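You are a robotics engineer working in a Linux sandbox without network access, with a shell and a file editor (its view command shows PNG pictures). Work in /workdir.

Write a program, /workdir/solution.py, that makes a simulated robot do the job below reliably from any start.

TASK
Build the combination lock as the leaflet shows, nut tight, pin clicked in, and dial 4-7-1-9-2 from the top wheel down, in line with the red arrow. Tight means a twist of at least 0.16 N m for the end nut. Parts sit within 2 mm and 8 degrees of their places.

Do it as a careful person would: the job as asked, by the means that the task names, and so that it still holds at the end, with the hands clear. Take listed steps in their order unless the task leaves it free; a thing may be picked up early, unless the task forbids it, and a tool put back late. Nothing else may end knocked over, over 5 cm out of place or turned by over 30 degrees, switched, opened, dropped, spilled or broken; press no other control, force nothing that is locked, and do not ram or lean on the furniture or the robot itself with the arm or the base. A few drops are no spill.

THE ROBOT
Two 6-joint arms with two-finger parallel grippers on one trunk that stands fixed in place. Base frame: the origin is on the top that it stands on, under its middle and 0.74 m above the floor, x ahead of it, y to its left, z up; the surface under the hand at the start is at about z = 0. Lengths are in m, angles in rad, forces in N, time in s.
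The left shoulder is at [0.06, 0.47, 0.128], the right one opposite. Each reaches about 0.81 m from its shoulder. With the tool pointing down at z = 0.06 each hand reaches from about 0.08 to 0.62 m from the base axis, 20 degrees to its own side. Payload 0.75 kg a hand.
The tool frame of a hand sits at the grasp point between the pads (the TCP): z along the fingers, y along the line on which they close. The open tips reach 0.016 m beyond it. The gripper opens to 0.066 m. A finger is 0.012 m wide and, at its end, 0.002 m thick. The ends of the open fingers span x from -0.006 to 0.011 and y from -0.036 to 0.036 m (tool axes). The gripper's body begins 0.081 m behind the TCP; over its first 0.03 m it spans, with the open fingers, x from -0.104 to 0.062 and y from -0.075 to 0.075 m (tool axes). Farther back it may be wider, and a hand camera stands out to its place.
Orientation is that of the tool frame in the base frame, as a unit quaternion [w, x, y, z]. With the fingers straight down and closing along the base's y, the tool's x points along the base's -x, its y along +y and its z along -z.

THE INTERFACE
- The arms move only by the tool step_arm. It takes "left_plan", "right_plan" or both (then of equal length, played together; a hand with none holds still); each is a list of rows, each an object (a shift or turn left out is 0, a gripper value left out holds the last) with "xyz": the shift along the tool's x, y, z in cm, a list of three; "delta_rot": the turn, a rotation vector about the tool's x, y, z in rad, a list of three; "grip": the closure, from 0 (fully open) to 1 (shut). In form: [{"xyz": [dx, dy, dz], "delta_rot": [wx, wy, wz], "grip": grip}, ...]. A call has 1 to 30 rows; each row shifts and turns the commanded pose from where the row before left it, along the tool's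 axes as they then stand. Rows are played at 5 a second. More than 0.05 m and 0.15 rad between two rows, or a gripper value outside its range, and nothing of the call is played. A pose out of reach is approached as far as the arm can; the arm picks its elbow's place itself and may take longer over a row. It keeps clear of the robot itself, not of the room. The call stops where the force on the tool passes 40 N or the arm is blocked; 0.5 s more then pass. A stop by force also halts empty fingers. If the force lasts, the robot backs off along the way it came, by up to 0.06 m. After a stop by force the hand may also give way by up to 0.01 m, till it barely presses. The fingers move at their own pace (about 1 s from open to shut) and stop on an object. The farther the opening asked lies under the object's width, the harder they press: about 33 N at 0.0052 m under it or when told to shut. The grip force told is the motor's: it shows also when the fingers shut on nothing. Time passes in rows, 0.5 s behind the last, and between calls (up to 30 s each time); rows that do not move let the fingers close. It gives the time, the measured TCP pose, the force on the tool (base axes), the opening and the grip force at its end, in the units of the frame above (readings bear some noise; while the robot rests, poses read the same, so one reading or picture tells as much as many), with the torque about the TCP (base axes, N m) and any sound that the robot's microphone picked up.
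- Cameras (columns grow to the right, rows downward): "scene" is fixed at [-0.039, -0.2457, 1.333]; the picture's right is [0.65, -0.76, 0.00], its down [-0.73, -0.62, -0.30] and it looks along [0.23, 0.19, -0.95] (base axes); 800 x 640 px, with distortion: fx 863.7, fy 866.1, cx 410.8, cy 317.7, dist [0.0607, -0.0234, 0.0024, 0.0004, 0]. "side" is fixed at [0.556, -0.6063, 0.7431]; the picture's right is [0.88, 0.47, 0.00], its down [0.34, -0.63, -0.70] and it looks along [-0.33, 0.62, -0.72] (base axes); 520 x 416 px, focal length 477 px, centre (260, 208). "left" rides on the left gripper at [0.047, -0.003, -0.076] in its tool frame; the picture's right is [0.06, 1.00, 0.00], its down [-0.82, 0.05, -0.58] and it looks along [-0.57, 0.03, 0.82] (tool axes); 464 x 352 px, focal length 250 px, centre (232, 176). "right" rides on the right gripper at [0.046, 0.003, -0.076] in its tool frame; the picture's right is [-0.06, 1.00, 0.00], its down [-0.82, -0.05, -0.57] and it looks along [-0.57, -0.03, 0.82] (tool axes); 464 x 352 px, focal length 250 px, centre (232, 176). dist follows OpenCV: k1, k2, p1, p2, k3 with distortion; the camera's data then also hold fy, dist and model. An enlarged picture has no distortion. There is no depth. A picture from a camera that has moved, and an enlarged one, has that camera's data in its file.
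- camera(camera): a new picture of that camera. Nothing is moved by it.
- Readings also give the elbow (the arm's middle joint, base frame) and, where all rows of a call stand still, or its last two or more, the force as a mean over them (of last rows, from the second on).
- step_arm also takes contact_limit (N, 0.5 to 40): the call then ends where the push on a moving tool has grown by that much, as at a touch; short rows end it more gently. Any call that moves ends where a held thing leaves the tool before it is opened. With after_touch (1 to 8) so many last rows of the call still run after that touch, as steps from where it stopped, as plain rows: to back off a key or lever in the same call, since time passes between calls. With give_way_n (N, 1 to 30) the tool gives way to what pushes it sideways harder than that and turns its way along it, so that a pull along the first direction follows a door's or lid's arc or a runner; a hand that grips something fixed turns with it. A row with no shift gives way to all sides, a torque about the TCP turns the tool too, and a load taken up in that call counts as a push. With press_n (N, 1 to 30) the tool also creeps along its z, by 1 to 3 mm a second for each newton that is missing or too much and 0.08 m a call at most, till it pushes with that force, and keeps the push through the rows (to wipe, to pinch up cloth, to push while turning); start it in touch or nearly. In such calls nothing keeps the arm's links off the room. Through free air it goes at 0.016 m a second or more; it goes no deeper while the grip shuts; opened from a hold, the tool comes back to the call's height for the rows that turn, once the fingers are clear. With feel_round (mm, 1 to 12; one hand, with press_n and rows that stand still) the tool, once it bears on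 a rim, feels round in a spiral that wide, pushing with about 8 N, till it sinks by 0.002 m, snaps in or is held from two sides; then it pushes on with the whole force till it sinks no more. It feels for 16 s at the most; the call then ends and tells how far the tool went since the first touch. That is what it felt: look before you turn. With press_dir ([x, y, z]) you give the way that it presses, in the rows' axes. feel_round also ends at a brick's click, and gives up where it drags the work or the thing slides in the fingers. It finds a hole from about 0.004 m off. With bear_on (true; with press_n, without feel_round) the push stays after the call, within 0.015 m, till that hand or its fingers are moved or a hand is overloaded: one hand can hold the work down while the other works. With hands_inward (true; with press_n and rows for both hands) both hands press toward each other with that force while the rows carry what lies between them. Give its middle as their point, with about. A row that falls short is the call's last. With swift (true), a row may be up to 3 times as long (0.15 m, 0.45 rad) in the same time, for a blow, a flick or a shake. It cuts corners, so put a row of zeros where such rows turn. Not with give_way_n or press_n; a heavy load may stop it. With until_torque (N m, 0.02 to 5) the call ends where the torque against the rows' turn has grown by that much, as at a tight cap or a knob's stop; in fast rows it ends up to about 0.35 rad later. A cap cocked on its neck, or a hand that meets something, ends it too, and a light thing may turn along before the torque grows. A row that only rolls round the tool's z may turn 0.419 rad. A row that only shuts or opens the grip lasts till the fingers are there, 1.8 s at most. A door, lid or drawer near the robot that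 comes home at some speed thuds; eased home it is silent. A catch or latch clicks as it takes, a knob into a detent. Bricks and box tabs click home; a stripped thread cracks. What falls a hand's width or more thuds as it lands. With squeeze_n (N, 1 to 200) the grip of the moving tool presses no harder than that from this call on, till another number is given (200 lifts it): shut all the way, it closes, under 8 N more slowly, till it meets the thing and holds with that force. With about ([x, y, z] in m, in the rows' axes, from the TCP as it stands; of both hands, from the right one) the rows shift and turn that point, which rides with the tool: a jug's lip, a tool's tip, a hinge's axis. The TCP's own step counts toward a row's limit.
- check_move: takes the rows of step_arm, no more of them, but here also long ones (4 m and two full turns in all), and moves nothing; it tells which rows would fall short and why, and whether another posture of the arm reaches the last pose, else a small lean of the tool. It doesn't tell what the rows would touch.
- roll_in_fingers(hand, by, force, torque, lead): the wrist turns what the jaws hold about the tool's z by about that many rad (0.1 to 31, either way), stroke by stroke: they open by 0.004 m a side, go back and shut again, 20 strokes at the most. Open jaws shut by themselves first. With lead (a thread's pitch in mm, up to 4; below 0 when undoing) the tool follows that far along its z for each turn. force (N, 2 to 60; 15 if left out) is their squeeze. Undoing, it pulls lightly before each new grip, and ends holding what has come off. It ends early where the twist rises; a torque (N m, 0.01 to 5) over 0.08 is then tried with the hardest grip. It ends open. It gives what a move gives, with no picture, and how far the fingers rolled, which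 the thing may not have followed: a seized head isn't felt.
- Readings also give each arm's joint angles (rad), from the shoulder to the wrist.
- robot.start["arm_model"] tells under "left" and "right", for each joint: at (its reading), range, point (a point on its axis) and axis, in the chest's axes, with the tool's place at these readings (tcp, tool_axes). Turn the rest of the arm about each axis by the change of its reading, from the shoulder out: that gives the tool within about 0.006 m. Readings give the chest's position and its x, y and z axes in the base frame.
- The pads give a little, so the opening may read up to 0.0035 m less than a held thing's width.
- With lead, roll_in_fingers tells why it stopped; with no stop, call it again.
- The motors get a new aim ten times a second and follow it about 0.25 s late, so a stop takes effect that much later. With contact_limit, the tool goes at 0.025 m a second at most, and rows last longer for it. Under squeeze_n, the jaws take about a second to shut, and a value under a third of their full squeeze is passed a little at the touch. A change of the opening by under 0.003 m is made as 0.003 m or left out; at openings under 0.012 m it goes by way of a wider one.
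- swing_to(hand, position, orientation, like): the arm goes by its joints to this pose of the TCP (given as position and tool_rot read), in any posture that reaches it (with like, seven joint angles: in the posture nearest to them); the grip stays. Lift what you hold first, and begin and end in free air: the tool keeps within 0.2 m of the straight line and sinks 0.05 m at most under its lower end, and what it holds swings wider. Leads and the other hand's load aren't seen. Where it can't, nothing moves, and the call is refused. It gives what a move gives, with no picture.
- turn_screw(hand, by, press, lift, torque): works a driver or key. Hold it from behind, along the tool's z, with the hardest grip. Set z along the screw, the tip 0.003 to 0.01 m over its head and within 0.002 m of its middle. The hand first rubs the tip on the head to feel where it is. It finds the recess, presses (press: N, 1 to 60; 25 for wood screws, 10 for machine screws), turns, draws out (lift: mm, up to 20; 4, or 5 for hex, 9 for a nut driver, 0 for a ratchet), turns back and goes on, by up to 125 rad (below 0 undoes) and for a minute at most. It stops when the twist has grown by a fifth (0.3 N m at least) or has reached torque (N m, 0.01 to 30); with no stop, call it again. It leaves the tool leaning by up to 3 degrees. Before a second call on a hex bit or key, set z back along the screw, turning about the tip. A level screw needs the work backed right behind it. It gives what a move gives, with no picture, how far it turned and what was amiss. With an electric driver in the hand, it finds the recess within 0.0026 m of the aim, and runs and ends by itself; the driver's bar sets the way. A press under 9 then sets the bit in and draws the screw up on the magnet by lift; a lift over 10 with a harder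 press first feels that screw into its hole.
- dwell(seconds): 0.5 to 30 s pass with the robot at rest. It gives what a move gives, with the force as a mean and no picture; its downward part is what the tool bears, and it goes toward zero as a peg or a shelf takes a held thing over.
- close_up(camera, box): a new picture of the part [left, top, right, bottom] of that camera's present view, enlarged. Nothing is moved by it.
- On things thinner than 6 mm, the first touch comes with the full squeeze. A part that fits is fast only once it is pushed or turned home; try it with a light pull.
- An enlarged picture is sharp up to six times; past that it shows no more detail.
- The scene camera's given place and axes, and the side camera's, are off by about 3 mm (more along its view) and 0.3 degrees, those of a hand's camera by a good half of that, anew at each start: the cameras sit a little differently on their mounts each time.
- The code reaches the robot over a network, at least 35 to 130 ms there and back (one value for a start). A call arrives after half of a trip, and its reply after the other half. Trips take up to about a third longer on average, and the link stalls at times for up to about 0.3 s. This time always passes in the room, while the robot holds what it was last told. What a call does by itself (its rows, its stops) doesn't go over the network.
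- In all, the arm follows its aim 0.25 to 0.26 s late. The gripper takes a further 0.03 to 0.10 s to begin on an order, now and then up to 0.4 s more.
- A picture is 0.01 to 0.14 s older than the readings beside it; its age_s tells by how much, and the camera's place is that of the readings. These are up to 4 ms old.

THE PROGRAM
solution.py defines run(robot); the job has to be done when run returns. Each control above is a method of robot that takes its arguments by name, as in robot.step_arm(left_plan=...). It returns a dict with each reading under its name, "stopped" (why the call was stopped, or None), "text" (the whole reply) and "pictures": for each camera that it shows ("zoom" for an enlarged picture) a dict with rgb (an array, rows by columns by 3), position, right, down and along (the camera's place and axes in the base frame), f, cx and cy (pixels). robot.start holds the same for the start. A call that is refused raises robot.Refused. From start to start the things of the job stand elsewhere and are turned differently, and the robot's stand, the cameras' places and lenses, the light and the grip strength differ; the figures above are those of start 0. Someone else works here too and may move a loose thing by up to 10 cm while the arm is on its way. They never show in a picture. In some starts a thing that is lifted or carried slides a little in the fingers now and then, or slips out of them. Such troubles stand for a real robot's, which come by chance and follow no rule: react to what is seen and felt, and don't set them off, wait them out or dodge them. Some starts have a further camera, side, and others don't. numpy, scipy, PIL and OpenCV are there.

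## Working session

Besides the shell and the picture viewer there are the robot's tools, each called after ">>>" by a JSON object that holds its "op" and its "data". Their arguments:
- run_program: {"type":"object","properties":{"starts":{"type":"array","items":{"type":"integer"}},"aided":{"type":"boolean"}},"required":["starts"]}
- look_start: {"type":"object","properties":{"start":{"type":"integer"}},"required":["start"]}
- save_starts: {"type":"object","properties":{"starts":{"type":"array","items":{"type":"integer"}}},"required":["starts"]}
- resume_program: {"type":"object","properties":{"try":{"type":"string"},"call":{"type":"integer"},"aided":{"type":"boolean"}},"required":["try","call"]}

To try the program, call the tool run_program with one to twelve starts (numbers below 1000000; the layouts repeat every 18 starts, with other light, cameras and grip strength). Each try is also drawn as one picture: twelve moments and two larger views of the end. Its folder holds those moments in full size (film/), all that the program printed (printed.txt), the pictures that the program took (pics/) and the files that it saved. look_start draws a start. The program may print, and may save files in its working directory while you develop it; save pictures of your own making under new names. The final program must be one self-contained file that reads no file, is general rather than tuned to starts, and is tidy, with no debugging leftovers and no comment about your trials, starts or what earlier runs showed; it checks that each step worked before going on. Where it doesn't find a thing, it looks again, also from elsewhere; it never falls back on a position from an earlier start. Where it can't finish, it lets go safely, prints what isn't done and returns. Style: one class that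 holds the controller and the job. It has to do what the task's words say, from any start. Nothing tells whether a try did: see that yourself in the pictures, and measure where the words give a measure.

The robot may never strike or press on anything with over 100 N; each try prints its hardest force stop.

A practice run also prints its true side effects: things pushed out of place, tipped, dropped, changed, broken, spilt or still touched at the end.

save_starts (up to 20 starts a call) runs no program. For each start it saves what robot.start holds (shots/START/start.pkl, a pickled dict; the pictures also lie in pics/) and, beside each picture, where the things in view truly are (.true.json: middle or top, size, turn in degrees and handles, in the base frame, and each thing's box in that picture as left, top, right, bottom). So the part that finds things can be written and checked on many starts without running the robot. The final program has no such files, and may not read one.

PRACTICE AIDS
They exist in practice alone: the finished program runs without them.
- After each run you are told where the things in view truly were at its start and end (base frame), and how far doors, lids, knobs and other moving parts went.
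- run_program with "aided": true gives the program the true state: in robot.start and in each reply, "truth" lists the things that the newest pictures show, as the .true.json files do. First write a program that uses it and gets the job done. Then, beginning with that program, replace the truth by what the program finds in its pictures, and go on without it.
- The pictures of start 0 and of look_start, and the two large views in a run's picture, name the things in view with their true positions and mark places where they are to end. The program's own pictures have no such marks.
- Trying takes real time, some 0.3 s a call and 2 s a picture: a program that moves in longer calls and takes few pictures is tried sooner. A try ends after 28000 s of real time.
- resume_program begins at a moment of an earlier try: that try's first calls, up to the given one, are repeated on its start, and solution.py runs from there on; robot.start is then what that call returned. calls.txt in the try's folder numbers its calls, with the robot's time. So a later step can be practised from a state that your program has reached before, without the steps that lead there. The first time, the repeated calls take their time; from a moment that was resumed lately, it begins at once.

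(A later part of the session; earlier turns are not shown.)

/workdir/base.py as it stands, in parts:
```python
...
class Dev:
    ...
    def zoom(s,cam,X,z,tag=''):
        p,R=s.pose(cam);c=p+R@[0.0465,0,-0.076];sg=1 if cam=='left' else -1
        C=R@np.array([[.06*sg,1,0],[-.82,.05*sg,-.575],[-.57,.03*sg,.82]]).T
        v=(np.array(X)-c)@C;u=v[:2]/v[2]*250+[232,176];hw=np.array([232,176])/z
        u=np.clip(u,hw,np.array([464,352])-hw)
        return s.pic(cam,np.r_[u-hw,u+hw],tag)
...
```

View /workdir/runs/060_start324/film.png

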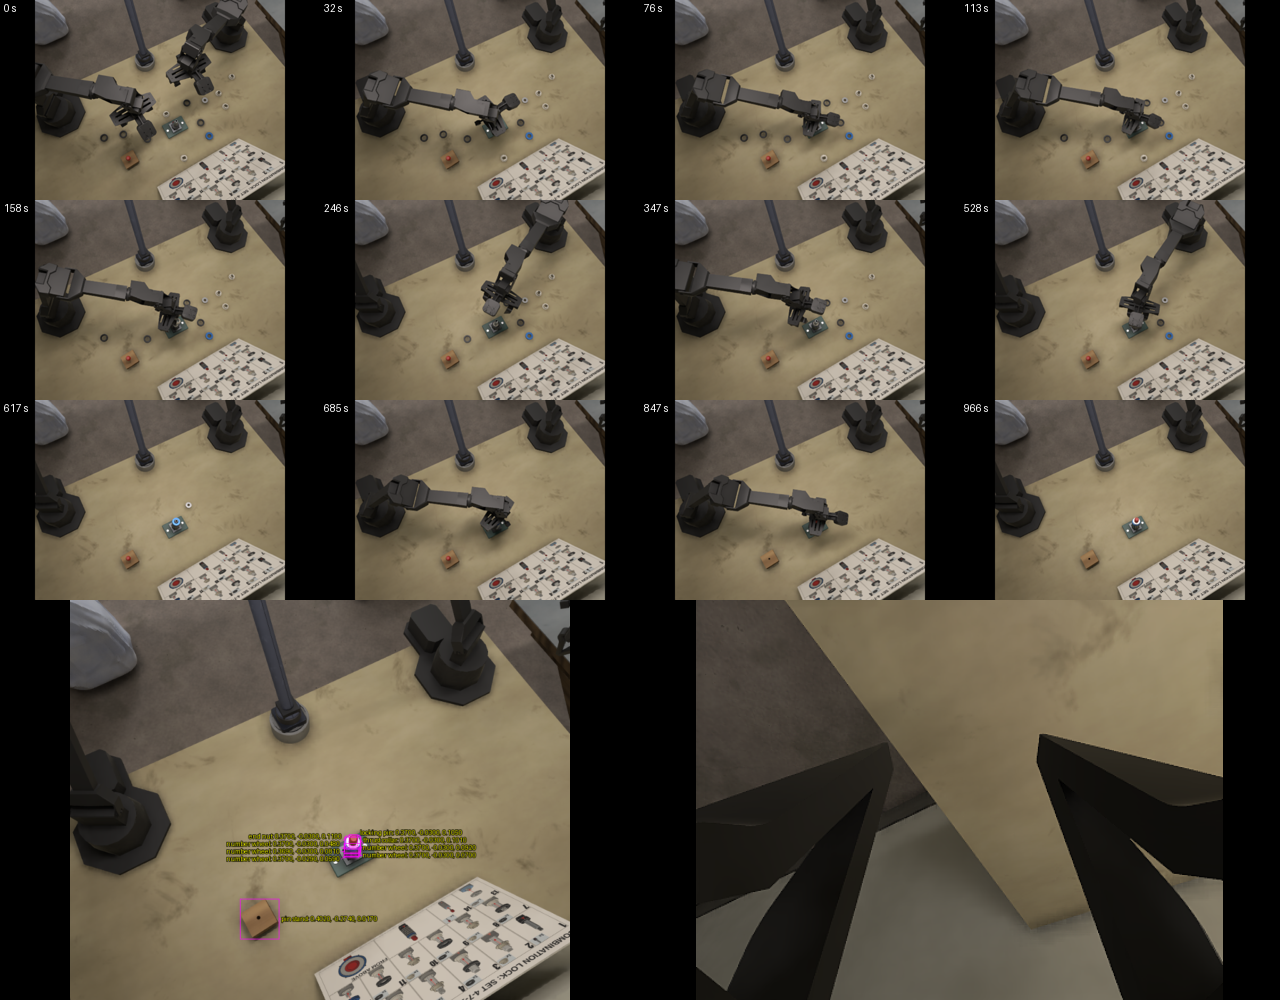

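>>> {"op": "run_program", "data": {"starts": [336,337,338,339,340,341]}}

```text
start 336: the program ran to its end; ended at 946 s after 917 calls; force stops 0; side effects: none; picture: runs/062_start336/film.png
truly, at the start (base frame, m): wheel hub middle [0.304, 0.007, 0.006], turned -142.0 degrees; number wheel middle [0.133, 0.034, 0.004], turned 138.0 degrees; wheel hub middle [0.085, -0.078, 0.006], turned 78.0 degrees; number wheel middle [0.291, -0.273, 0.004], turned 95.0 degrees; wheel hub middle [0.352, 0.065, 0.006], turned -123.0 degrees; number wheel middle [0.129, -0.25, 0.004], turned -28.0 degrees; wheel hub middle [0.241, 0.0, 0.006], turned 25.0 degrees; number wheel middle [0.31, -0.475, 0.004], turned 42.0 degrees; wheel hub middle [0.43, 0.145, 0.006], turned -173.0 degrees; number wheel middle [0.105, -0.168, 0.004], turned -95.0 degrees; thrust collar middle [0.167, -0.041, 0.004], turned -62.0 degrees; end nut middle [0.151, 0.132, 0.005], turned 47.0 degrees; locking pin middle [0.309, -0.375, 0.044], turned -88.0 degrees; pin stand middle [0.309, -0.375, 0.017], turned -88.0 degrees; combination lock leaflet middle [0.492, -0.132, 0.133], turned -91.0 degrees; combination lock body middle [0.218, -0.13, 0.063], turned -90.0 degrees
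truly, at the end (base frame, m): wheel hub middle [0.219, -0.13, 0.058], turned -92.0 degrees; number wheel middle [0.219, -0.13, 0.07], turned -125.0 degrees; wheel hub middle [0.219, -0.13, 0.047], turned 88.0 degrees; number wheel middle [0.219, -0.13, 0.048], turned -157.0 degrees; wheel hub middle [0.219, -0.13, 0.08], turned -92.0 degrees; number wheel middle [0.219, -0.131, 0.092], turned 125.0 degrees; wheel hub middle [0.219, -0.13, 0.069], turned 88.0 degrees; number wheel middle [0.219, -0.131, 0.081], turned 19.0 degrees; wheel hub middle [0.219, -0.13, 0.091], turned 88.0 degrees; number wheel middle [0.219, -0.131, 0.059], turned -58.0 degrees; thrust collar middle [0.219, -0.13, 0.101], turned -88.0 degrees; end nut middle [0.219, -0.13, 0.11], turned 42.0 degrees; locking pin middle [0.219, -0.13, 0.105], turned -58.0 degrees; pin stand middle [0.308, -0.374, 0.017], turned -88.0 degrees

start 337: the program ran to its end; ended at 912 s after 820 calls; force stops 0; side effects: none; picture: runs/062_start337/film.png
truly, at the start (base frame, m): wheel hub middle [0.099, 0.204, 0.006], turned -149.0 degrees; number wheel middle [0.206, -0.221, 0.004], turned -56.0 degrees; wheel hub middle [0.352, 0.27, 0.006], turned -65.0 degrees; number wheel middle [0.255, 0.007, 0.004], turned 95.0 degrees; wheel hub middle [0.173, 0.055, 0.006], turned 15.0 degrees; number wheel middle [0.368, -0.351, 0.004], turned 16.0 degrees; wheel hub middle [0.263, -0.062, 0.006], turned 57.0 degrees; number wheel middle [0.197, -0.078, 0.004], turned 26.0 degrees; wheel hub middle [0.115, 0.007, 0.006], turned 49.0 degrees; number wheel middle [0.307, -0.176, 0.004], turned 51.0 degrees; thrust collar middle [0.441, -0.042, 0.004], turned -140.0 degrees; end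 nut middle [0.334, 0.026, 0.005], turned -151.0 degrees; locking pin middle [0.433, -0.148, 0.044], turned -65.0 degrees; pin stand middle [0.433, -0.148, 0.017], turned -65.0 degrees; combination lock body middle [0.318, -0.08, 0.063], turned -90.0 degrees; combination lock leaflet middle [0.593, -0.001, 0.133], turned -90.0 degrees
truly, at the end (base frame, m): wheel hub middle [0.319, -0.08, 0.091], turned -88.0 degrees; number wheel middle [0.319, -0.08, 0.07], turned -124.0 degrees; wheel hub middle [0.319, -0.08, 0.08], turned -88.0 degrees; number wheel middle [0.319, -0.08, 0.081], turned 17.0 degrees; wheel hub middle [0.319, -0.08, 0.047], turned -93.0 degrees; number wheel middle [0.319, -0.08, 0.059], turned -52.0 degrees; wheel hub middle [0.319, -0.08, 0.069], turned 92.0 degrees; number wheel middle [0.319, -0.08, 0.048], turned -159.0 degrees; wheel hub middle [0.319, -0.08, 0.058], turned 86.0 degrees; number wheel middle [0.319, -0.08, 0.092], turned 126.0 degrees; thrust collar middle [0.319, -0.08, 0.101], turned -129.0 degrees; end nut middle [0.319, -0.08, 0.11], turned -156.0 degrees; locking pin middle [0.319, -0.08, 0.105], turned -60.0 degrees

start 338: the program ran to its end; ended at 945 s after 1014 calls; force stops 0; side effects: none; picture: runs/062_start338/film.png
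truly, at the start (base frame, m): wheel hub middle [0.364, -0.142, 0.006], turned -64.0 degrees; number wheel middle [0.368, 0.08, 0.004], turned 107.0 degrees; wheel hub middle [0.472, 0.214, 0.006], turned 36.0 degrees; number wheel middle [0.26, -0.272, 0.004], turned -155.0 degrees; wheel hub middle [0.22, 0.298, 0.006], turned -75.0 degrees; number wheel middle [0.435, -0.331, 0.004], turned 118.0 degrees; wheel hub middle [0.302, 0.225, 0.006], turned 59.0 degrees; number wheel middle [0.122, -0.023, 0.004], turned 115.0 degrees; wheel hub middle [0.421, -0.085, 0.006], turned -76.0 degrees; number wheel middle [0.2, -0.102, 0.004], turned -22.0 degrees; thrust collar middle [0.172, 0.044, 0.004], turned -45.0 degrees; end nut middle [0.277, 0.113, 0.005], turned -147.0 degrees; locking pin middle [0.42, -0.253, 0.044], turned -99.0 degrees; pin stand middle [0.42, -0.253, 0.017], turned -99.0 degrees; combination lock body middle [0.318, -0.03, 0.063], turned -90.0 degrees; combination lock leaflet middle [0.594, -0.047, 0.133], turned -91.0 degrees
truly, at the end (base frame, m): number wheel middle [0.32, -0.029, 0.092], turned 126.0 degrees; wheel hub middle [0.32, -0.03, 0.091], turned 87.0 degrees; number wheel middle [0.32, -0.03, 0.07], turned -127.0 degrees; wheel hub middle [0.32, -0.03, 0.069], turned -94.0 degrees; number wheel middle [0.32, -0.03, 0.081], turned 17.0 degrees; wheel hub middle [0.32, -0.03, 0.08], turned 87.0 degrees; number wheel middle [0.32, -0.03, 0.059], turned -51.0 degrees; number wheel middle [0.32, -0.03, 0.048], turned -159.0 degrees; thrust collar middle [0.319, -0.03, 0.101], turned -75.0 degrees; end nut middle [0.32, -0.03, 0.11], turned -150.0 degrees; locking pin middle [0.32, -0.03, 0.105], turned -74.0 degrees; pin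 stand middle [0.419, -0.254, 0.017], turned -98.0 degrees

start 339: the program ran to its end; ended at 917 s after 813 calls; force stops 0; side effects: none; picture: runs/062_start339/film.png
truly, at the start (base frame, m): wheel hub middle [0.313, 0.365, 0.006], turned 79.0 degrees; number wheel middle [0.275, -0.191, 0.004], turned 136.0 degrees; wheel hub middle [0.464, 0.198, 0.006], turned 60.0 degrees; number wheel middle [0.017, -0.232, 0.004], turned -4.0 degrees; wheel hub middle [0.258, 0.183, 0.006], turned 43.0 degrees; number wheel middle [0.216, -0.333, 0.004], turned 125.0 degrees; wheel hub middle [0.184, 0.38, 0.006], turned -112.0 degrees; number wheel middle [0.325, -0.005, 0.004], turned -128.0 degrees; wheel hub middle [0.132, 0.219, 0.006], turned 161.0 degrees; number wheel middle [0.161, -0.11, 0.004], turned -15.0 degrees; thrust collar middle [0.32, 0.105, 0.004], turned 104.0 degrees; end nut middle [0.175, 0.296, 0.005], turned 90.0 degrees; locking pin middle [0.326, -0.096, 0.044], turned -93.0 degrees; combination lock leaflet middle [0.483, -0.058, 0.133], turned -90.0 degrees; pin stand middle [0.326, -0.096, 0.017], turned -93.0 degrees; combination lock body middle [0.218, 0.02, 0.063], turned -90.0 degrees
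truly, at the end (base frame, m): wheel hub middle [0.22, 0.02, 0.058], turned 84.0 degrees; number wheel middle [0.219, 0.02, 0.081], turned 17.0 degrees; wheel hub middle [0.22, 0.02, 0.091], turned 86.0 degrees; number wheel middle [0.219, 0.02, 0.059], turned -53.0 degrees; wheel hub middle [0.22, 0.02, 0.069], turned 86.0 degrees; number wheel middle [0.219, 0.02, 0.07], turned -123.0 degrees; wheel hub middle [0.22, 0.02, 0.047], turned -94.0 degrees; number wheel middle [0.22, 0.02, 0.048], turned -160.0 degrees; wheel hub middle [0.22, 0.02, 0.08], turned 86.0 degrees; number wheel middle [0.219, 0.02, 0.092], turned 124.0 degrees; thrust collar middle [0.219, 0.02, 0.101], turned 92.0 degrees; end nut middle [0.22, 0.02, 0.11], turned 97.0 degrees; locking pin middle [0.22, 0.02, 0.106], turned -91.0 degrees

start 340: the program ran to its end; ended at 895 s after 948 calls; force stops 0; side effects: none; picture: runs/062_start340/film.png
truly, at the start (base frame, m): wheel hub middle [0.262, 0.233, 0.006], turned -128.0 degrees; number wheel middle [0.176, -0.371, 0.004], turned -63.0 degrees; wheel hub middle [0.398, 0.083, 0.006], turned 39.0 degrees; number wheel middle [0.174, -0.113, 0.004], turned -154.0 degrees; wheel hub middle [0.135, -0.017, 0.006], turned 35.0 degrees; number wheel middle [0.182, -0.222, 0.004], turned 52.0 degrees; wheel hub middle [0.335, 0.31, 0.006], turned -122.0 degrees; number wheel middle [0.299, -0.197, 0.004], turned 55.0 degrees; wheel hub middle [0.374, -0.174, 0.006], turned 39.0 degrees; number wheel middle [0.317, 0.026, 0.004], turned 59.0 degrees; thrust collar middle [0.208, -0.032, 0.004], turned -21.0 degrees; end nut middle [0.328, 0.184, 0.005], turned -63.0 degrees; locking pin middle [0.314,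 -0.31, 0.044], turned -107.0 degrees; combination lock body middle [0.318, -0.08, 0.063], turned -90.0 degrees; combination lock leaflet middle [0.571, -0.084, 0.133], turned -90.0 degrees; pin stand middle [0.314, -0.31, 0.017], turned -107.0 degrees
truly, at the end (base frame, m): wheel hub middle [0.32, -0.08, 0.08], turned -94.0 degrees; number wheel middle [0.319, -0.08, 0.059], turned -52.0 degrees; wheel hub middle [0.32, -0.08, 0.091], turned -94.0 degrees; number wheel middle [0.319, -0.08, 0.048], turned -159.0 degrees; wheel hub middle [0.32, -0.08, 0.058], turned 86.0 degrees; number wheel middle [0.32, -0.08, 0.07], turned -128.0 degrees; wheel hub middle [0.32, -0.08, 0.069], turned 86.0 degrees; number wheel middle [0.32, -0.08, 0.081], turned 20.0 degrees; wheel hub middle [0.32, -0.08, 0.047], turned 85.0 degrees; number wheel middle [0.32, -0.08, 0.092], turned 124.0 degrees; thrust collar middle [0.32, -0.08, 0.101], turned -48.0 degrees; end nut middle [0.32, -0.08, 0.11], turned -101.0 degrees; locking pin middle [0.32, -0.08, 0.105], turned -89.0 degrees; pin stand middle [0.312, -0.311, 0.017], turned -107.0 degrees

start 341: the program ran to its end; ended at 864 s after 851 calls; force stops 0; side effects: none; picture: runs/062_start341/film.png
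truly, at the start (base frame, m): wheel hub middle [0.147, 0.347, 0.006], turned 48.0 degrees; number wheel middle [0.138, 0.008, 0.004], turned -137.0 degrees; wheel hub middle [0.334, 0.216, 0.006], turned 115.0 degrees; number wheel middle [0.281, -0.251, 0.004], turned 141.0 degrees; wheel hub middle [0.157, 0.214, 0.006], turned -128.0 degrees; number wheel middle [0.412, -0.022, 0.004], turned -42.0 degrees; wheel hub middle [0.212, 0.155, 0.006], turned 8.0 degrees; number wheel middle [0.394, -0.091, 0.004], turned 150.0 degrees; wheel hub middle [0.21, 0.338, 0.006], turned -168.0 degrees; number wheel middle [0.237, 0.091, 0.004], turned 164.0 degrees; thrust collar middle [0.348, 0.35, 0.004], turned -123.0 degrees; end nut middle [0.417, 0.205, 0.005], turned -108.0 degrees; locking pin middle [0.307, -0.077, 0.044], turned -114.0 degrees; pin stand middle [0.307, -0.077, 0.017], turned -114.0 degrees; combination lock body middle [0.318, 0.12, 0.063], turned -90.0 degrees; combination lock leaflet middle [0.572, 0.052, 0.133], turned -91.0 degrees
truly, at the end (base frame, m): number wheel middle [0.319, 0.12, 0.048], turned -160.0 degrees; wheel hub middle [0.319, 0.12, 0.069], turned 88.0 degrees; number wheel middle [0.319, 0.12, 0.081], turned 21.0 degrees; wheel hub middle [0.319, 0.12, 0.047], turned -94.0 degrees; number wheel middle [0.319, 0.12, 0.07], turned -124.0 degrees; wheel hub middle [0.319, 0.12, 0.08], turned 88.0 degrees; number wheel middle [0.319, 0.12, 0.092], turned 126.0 degrees; wheel hub middle [0.319, 0.12, 0.091], turned -87.0 degrees; number wheel middle [0.319, 0.12, 0.059], turned -52.0 degrees; thrust collar middle [0.319, 0.12, 0.101], turned -147.0 degrees; end nut middle [0.319, 0.12, 0.11], turned -99.0 degrees; locking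 pin middle [0.319, 0.12, 0.105], turned -97.0 degrees
```

```bash
cd /workdir && cmp solution.py final_v7.py && echo same; for d in runs/06[0-2]_start*; do cmp -s $d/solution.py solution.py || echo DIFF; echo "$d surveys: $(ls $d/pics | grep -c '_scene.png') camera-calls: $(grep -c ' camera' $d/calls.txt) printed: $(tr '\n' ' ' < $d/printed.txt | cut -c1-200)"; done; ls runs/062_start339; tail -5 runs/062_start339/calls.txt; for s in 062_start339 062_start338; do ls runs/$s/pics | grep png | sort -n | tail -3; done
```

```text
same
runs/060_start324 surveys: 3 camera-calls: 2 printed: 
runs/060_start325 surveys: 2 camera-calls: 1 printed: 
runs/060_start326 surveys: 2 camera-calls: 1 printed: 
runs/060_start327 surveys: 3 camera-calls: 4 printed: 
runs/060_start328 surveys: 2 camera-calls: 1 printed: 
runs/060_start329 surveys: 2 camera-calls: 1 printed: 
runs/061_start330 surveys: 2 camera-calls: 1 printed: 
runs/061_start331 surveys: 3 camera-calls: 2 printed: 
runs/061_start332 surveys: 2 camera-calls: 1 printed: 
runs/061_start333 surveys: 2 camera-calls: 1 printed: 
runs/061_start334 surveys: 2 camera-calls: 1 printed: 
runs/061_start335 surveys: 3 camera-calls: 2 printed: 
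runs/062_start336 surveys: 3 camera-calls: 2 printed: 
runs/062_start337 surveys: 2 camera-calls: 1 printed: 
runs/062_start338 surveys: 4 camera-calls: 6 printed: 
runs/062_start339 surveys: 2 camera-calls: 1 printed: 
runs/062_start340 surveys: 2 camera-calls: 1 printed: 
runs/062_start341 surveys: 2 camera-calls: 1 printed: 
calls.txt
film
film.png
pics
printed.txt
solution.py
809 908.1 s check_move
810 910.5 s step_arm
811 910.6 s close_up
812 911.1 s check_move
813 917.4 s step_arm
843_zoom.png
864_zoom.png
867_zoom.png
1048_zoom.png
1065_zoom.png
1068_zoom.png
```

```bash
cd /workdir && python3 - <<'E'
import glob, os, cv2, numpy as np
tiles=[]
for r in ["061_start331","061_start334","062_start338","062_start339","062_start341","062_start336"]:
    fs=sorted(glob.glob("runs/%s/pics/*zoom.png"%r), key=lambda f:int(os.path.basename(f).split("_")[0]))
    im=cv2.resize(cv2.imread(fs[-1]),(560,425)); cv2.putText(im,r+" "+os.path.basename(fs[-1]),(5,20),0,0.6,(0,255,255),2); tiles.append(im)
cv2.imwrite("v/final_ends.png", np.vstack([np.hstack(tiles[:3]),np.hstack(tiles[3:])]))
E
```

```text
(no output)
```

View /workdir/v/final_ends.png

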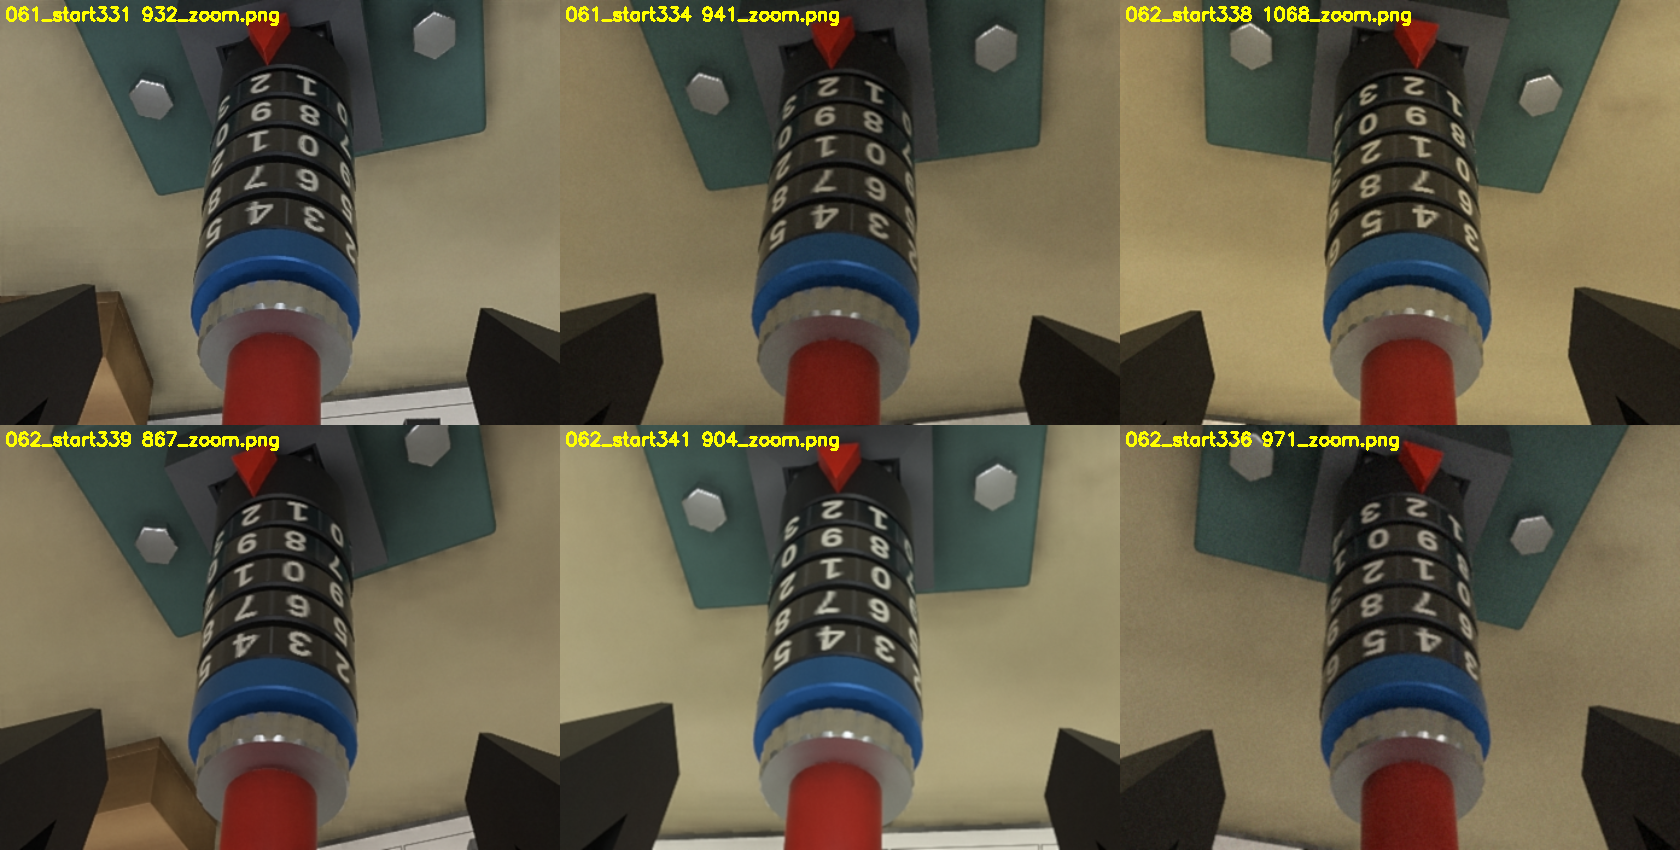

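```bash
cd /workdir && python3 - <<'E'
import glob, os, cv2, json, numpy as np
rows=[]
for r in ["060_start324","060_start327","061_start331","061_start335","062_start336","062_start338"]:
    fs=sorted(glob.glob("runs/%s/pics/*.png"%r), key=lambda f:int(os.path.basename(f).split("_")[0]))
    idx=[i for i,f in enumerate(fs) if f.endswith("_scene.png") and not os.path.basename(f).startswith("000")][1:]
    L=open("runs/%s/calls.txt"%r).read().splitlines()
    cams=[i for i,l in enumerate(L) if " camera" in l]
    print(r,[L[i] for i in cams])
    for i in cams:
        if i>45 and not all("close_up" in l for l in L[i-8:i]): print("   ", " | ".join(l for l in L[i-14:i]))
    for i in idx:
        t=[]
        for f in fs[i-4:i]:
            im=cv2.resize(cv2.imread(f),(300,228)); cv2.putText(im,r[-3:]+" "+os.path.basename(f),(5,16),0,0.5,(0,255,255),1); t.append(im)
        rows.append(np.hstack(t))
cv2.imwrite("v/final_setbacks.png", np.vstack(rows))
E
```

```text
060_start324 ['9 14.3 s camera', '632 617.2 s camera']
    618 597.8 s check_move | 619 601.6 s step_arm | 620 601.7 s close_up | 621 602.7 s step_arm | 622 603.7 s step_arm | 623 604.7 s step_arm | 624 605.7 s step_arm | 625 607.1 s step_arm | 626 607.1 s close_up | 627 607.5 s check_move | 628 610.0 s step_arm | 629 611.5 s step_arm | 630 611.6 s check_move | 631 617.2 s step_arm
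060_start327 ['9 13.1 s camera', '26 17.8 s camera', '429 459.3 s camera', '446 462.2 s camera']
    415 432.7 s step_arm | 416 433.5 s step_arm | 417 434.8 s step_arm | 418 435.9 s step_arm | 419 436.9 s step_arm | 420 438.4 s step_arm | 421 438.6 s check_move | 422 444.5 s step_arm | 423 444.6 s check_move | 424 450.4 s step_arm | 425 450.5 s close_up | 426 450.7 s close_up | 427 453.4 s check_move | 428 459.2 s step_arm
061_start331 ['9 13.9 s camera', '352 373.1 s camera']
    338 342.6 s close_up | 339 342.8 s check_move | 340 345.2 s step_arm | 341 345.4 s close_up | 342 345.8 s check_move | 343 352.1 s step_arm | 344 352.3 s check_move | 345 358.9 s step_arm | 346 361.0 s step_arm | 347 361.1 s close_up | 348 361.3 s close_up | 349 364.4 s check_move | 350 371.0 s step_arm | 351 373.0 s step_arm
061_start335 ['9 14.4 s camera', '240 254.3 s camera']
    226 232.1 s step_arm | 227 232.9 s step_arm | 228 233.0 s close_up | 229 233.2 s check_move | 230 235.1 s step_arm | 231 235.2 s close_up | 232 235.7 s check_move | 233 241.3 s step_arm | 234 241.5 s check_move | 235 246.3 s step_arm | 236 246.4 s close_up | 237 246.6 s close_up | 238 249.3 s check_move | 239 254.2 s step_arm
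062_start336 ['9 8.0 s camera', '325 315.0 s camera']
    311 296.4 s step_arm | 312 296.5 s close_up | 313 297.1 s check_move | 314 301.3 s step_arm | 315 301.4 s close_up | 316 302.6 s step_arm | 317 303.6 s step_arm | 318 304.7 s step_arm | 319 305.9 s step_arm | 320 307.0 s step_arm | 321 308.4 s step_arm | 322 309.8 s step_arm | 323 309.9 s check_move | 324 314.9 s step_arm
062_start338 ['9 9.3 s camera', '26 13.7 s camera', '352 337.9 s camera', '369 340.6 s camera', '503 447.5 s camera', '520 450.1 s camera']
    338 315.8 s step_arm | 339 317.5 s step_arm | 340 317.6 s close_up | 341 317.8 s check_move | 342 319.7 s step_arm | 343 319.8 s close_up | 344 320.1 s check_move | 345 325.0 s step_arm | 346 325.1 s check_move | 347 330.1 s step_arm | 348 330.1 s close_up | 349 330.2 s close_up | 350 332.9 s check_move | 351 337.9 s step_arm
    489 428.9 s step_arm | 490 429.7 s step_arm | 491 430.2 s check_move | 492 433.2 s step_arm | 493 433.2 s close_up | 494 434.4 s step_arm | 495 435.5 s step_arm | 496 436.3 s step_arm | 497 437.5 s step_arm | 498 438.7 s step_arm | 499 439.6 s step_arm | 500 441.0 s step_arm | 501 441.1 s check_move | 502 447.4 s step_arm
```

View /workdir/v/final_setbacks.png

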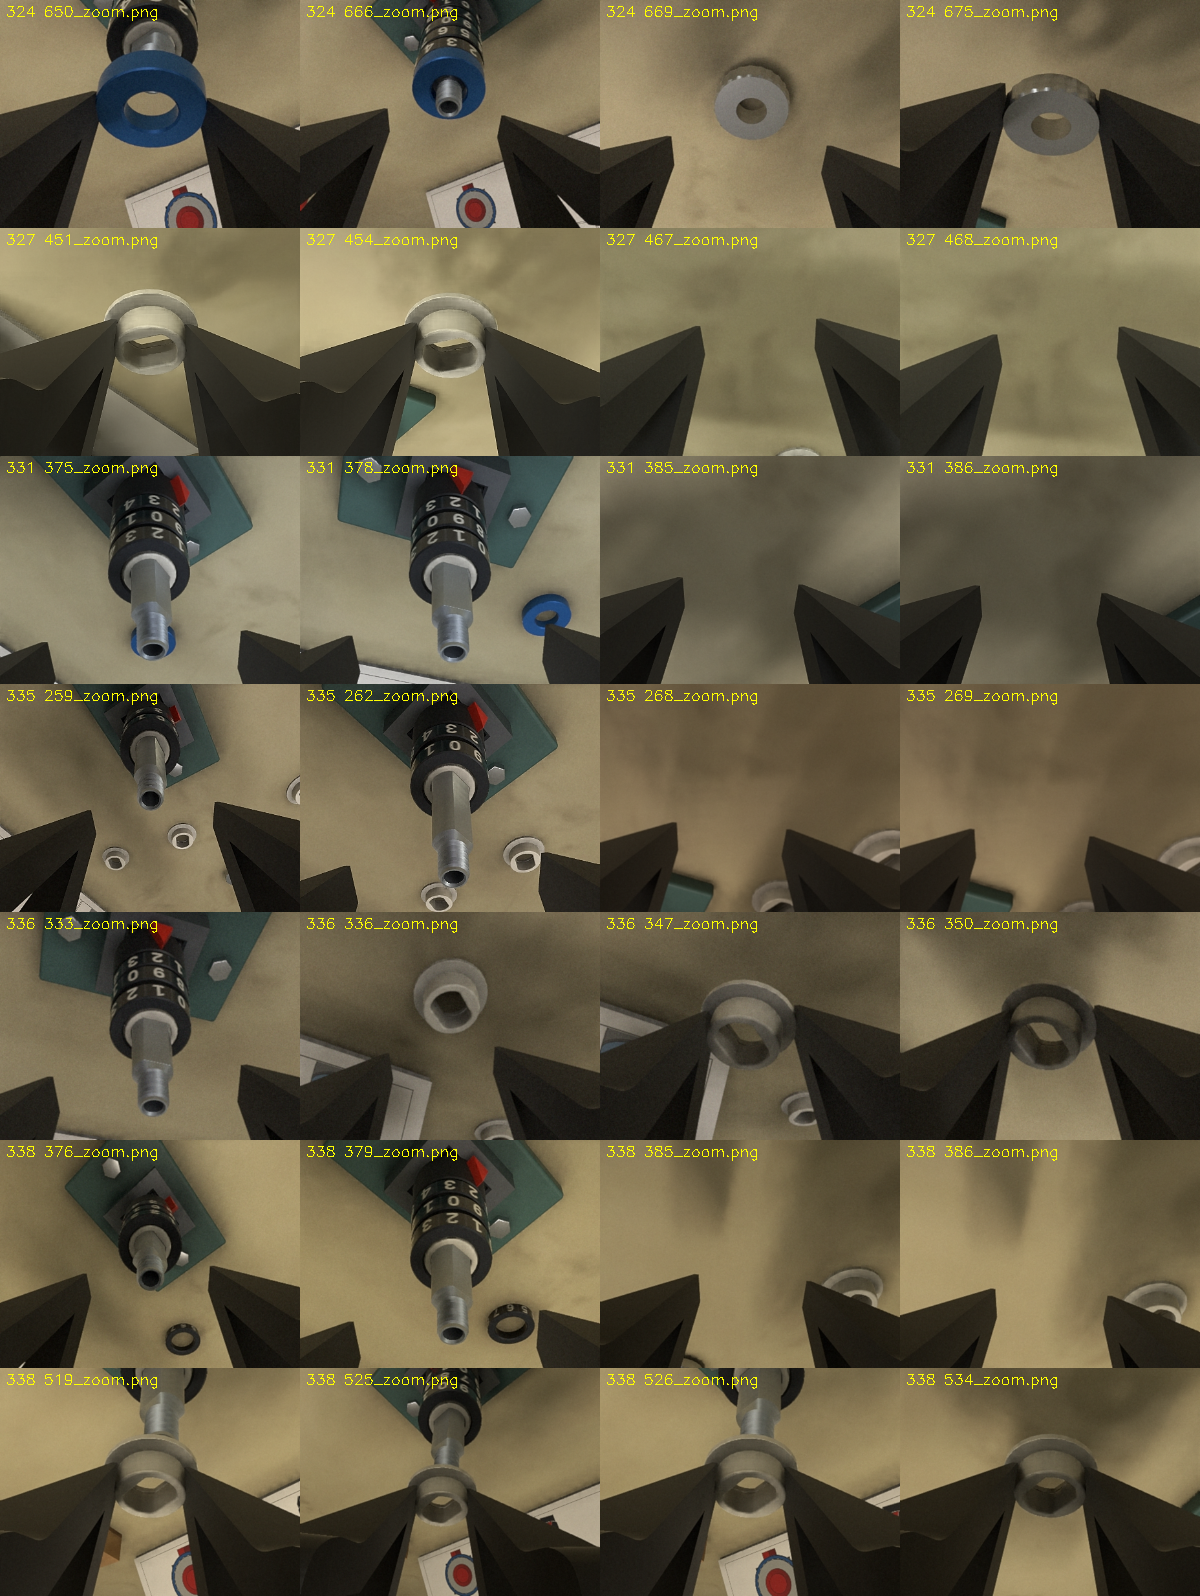

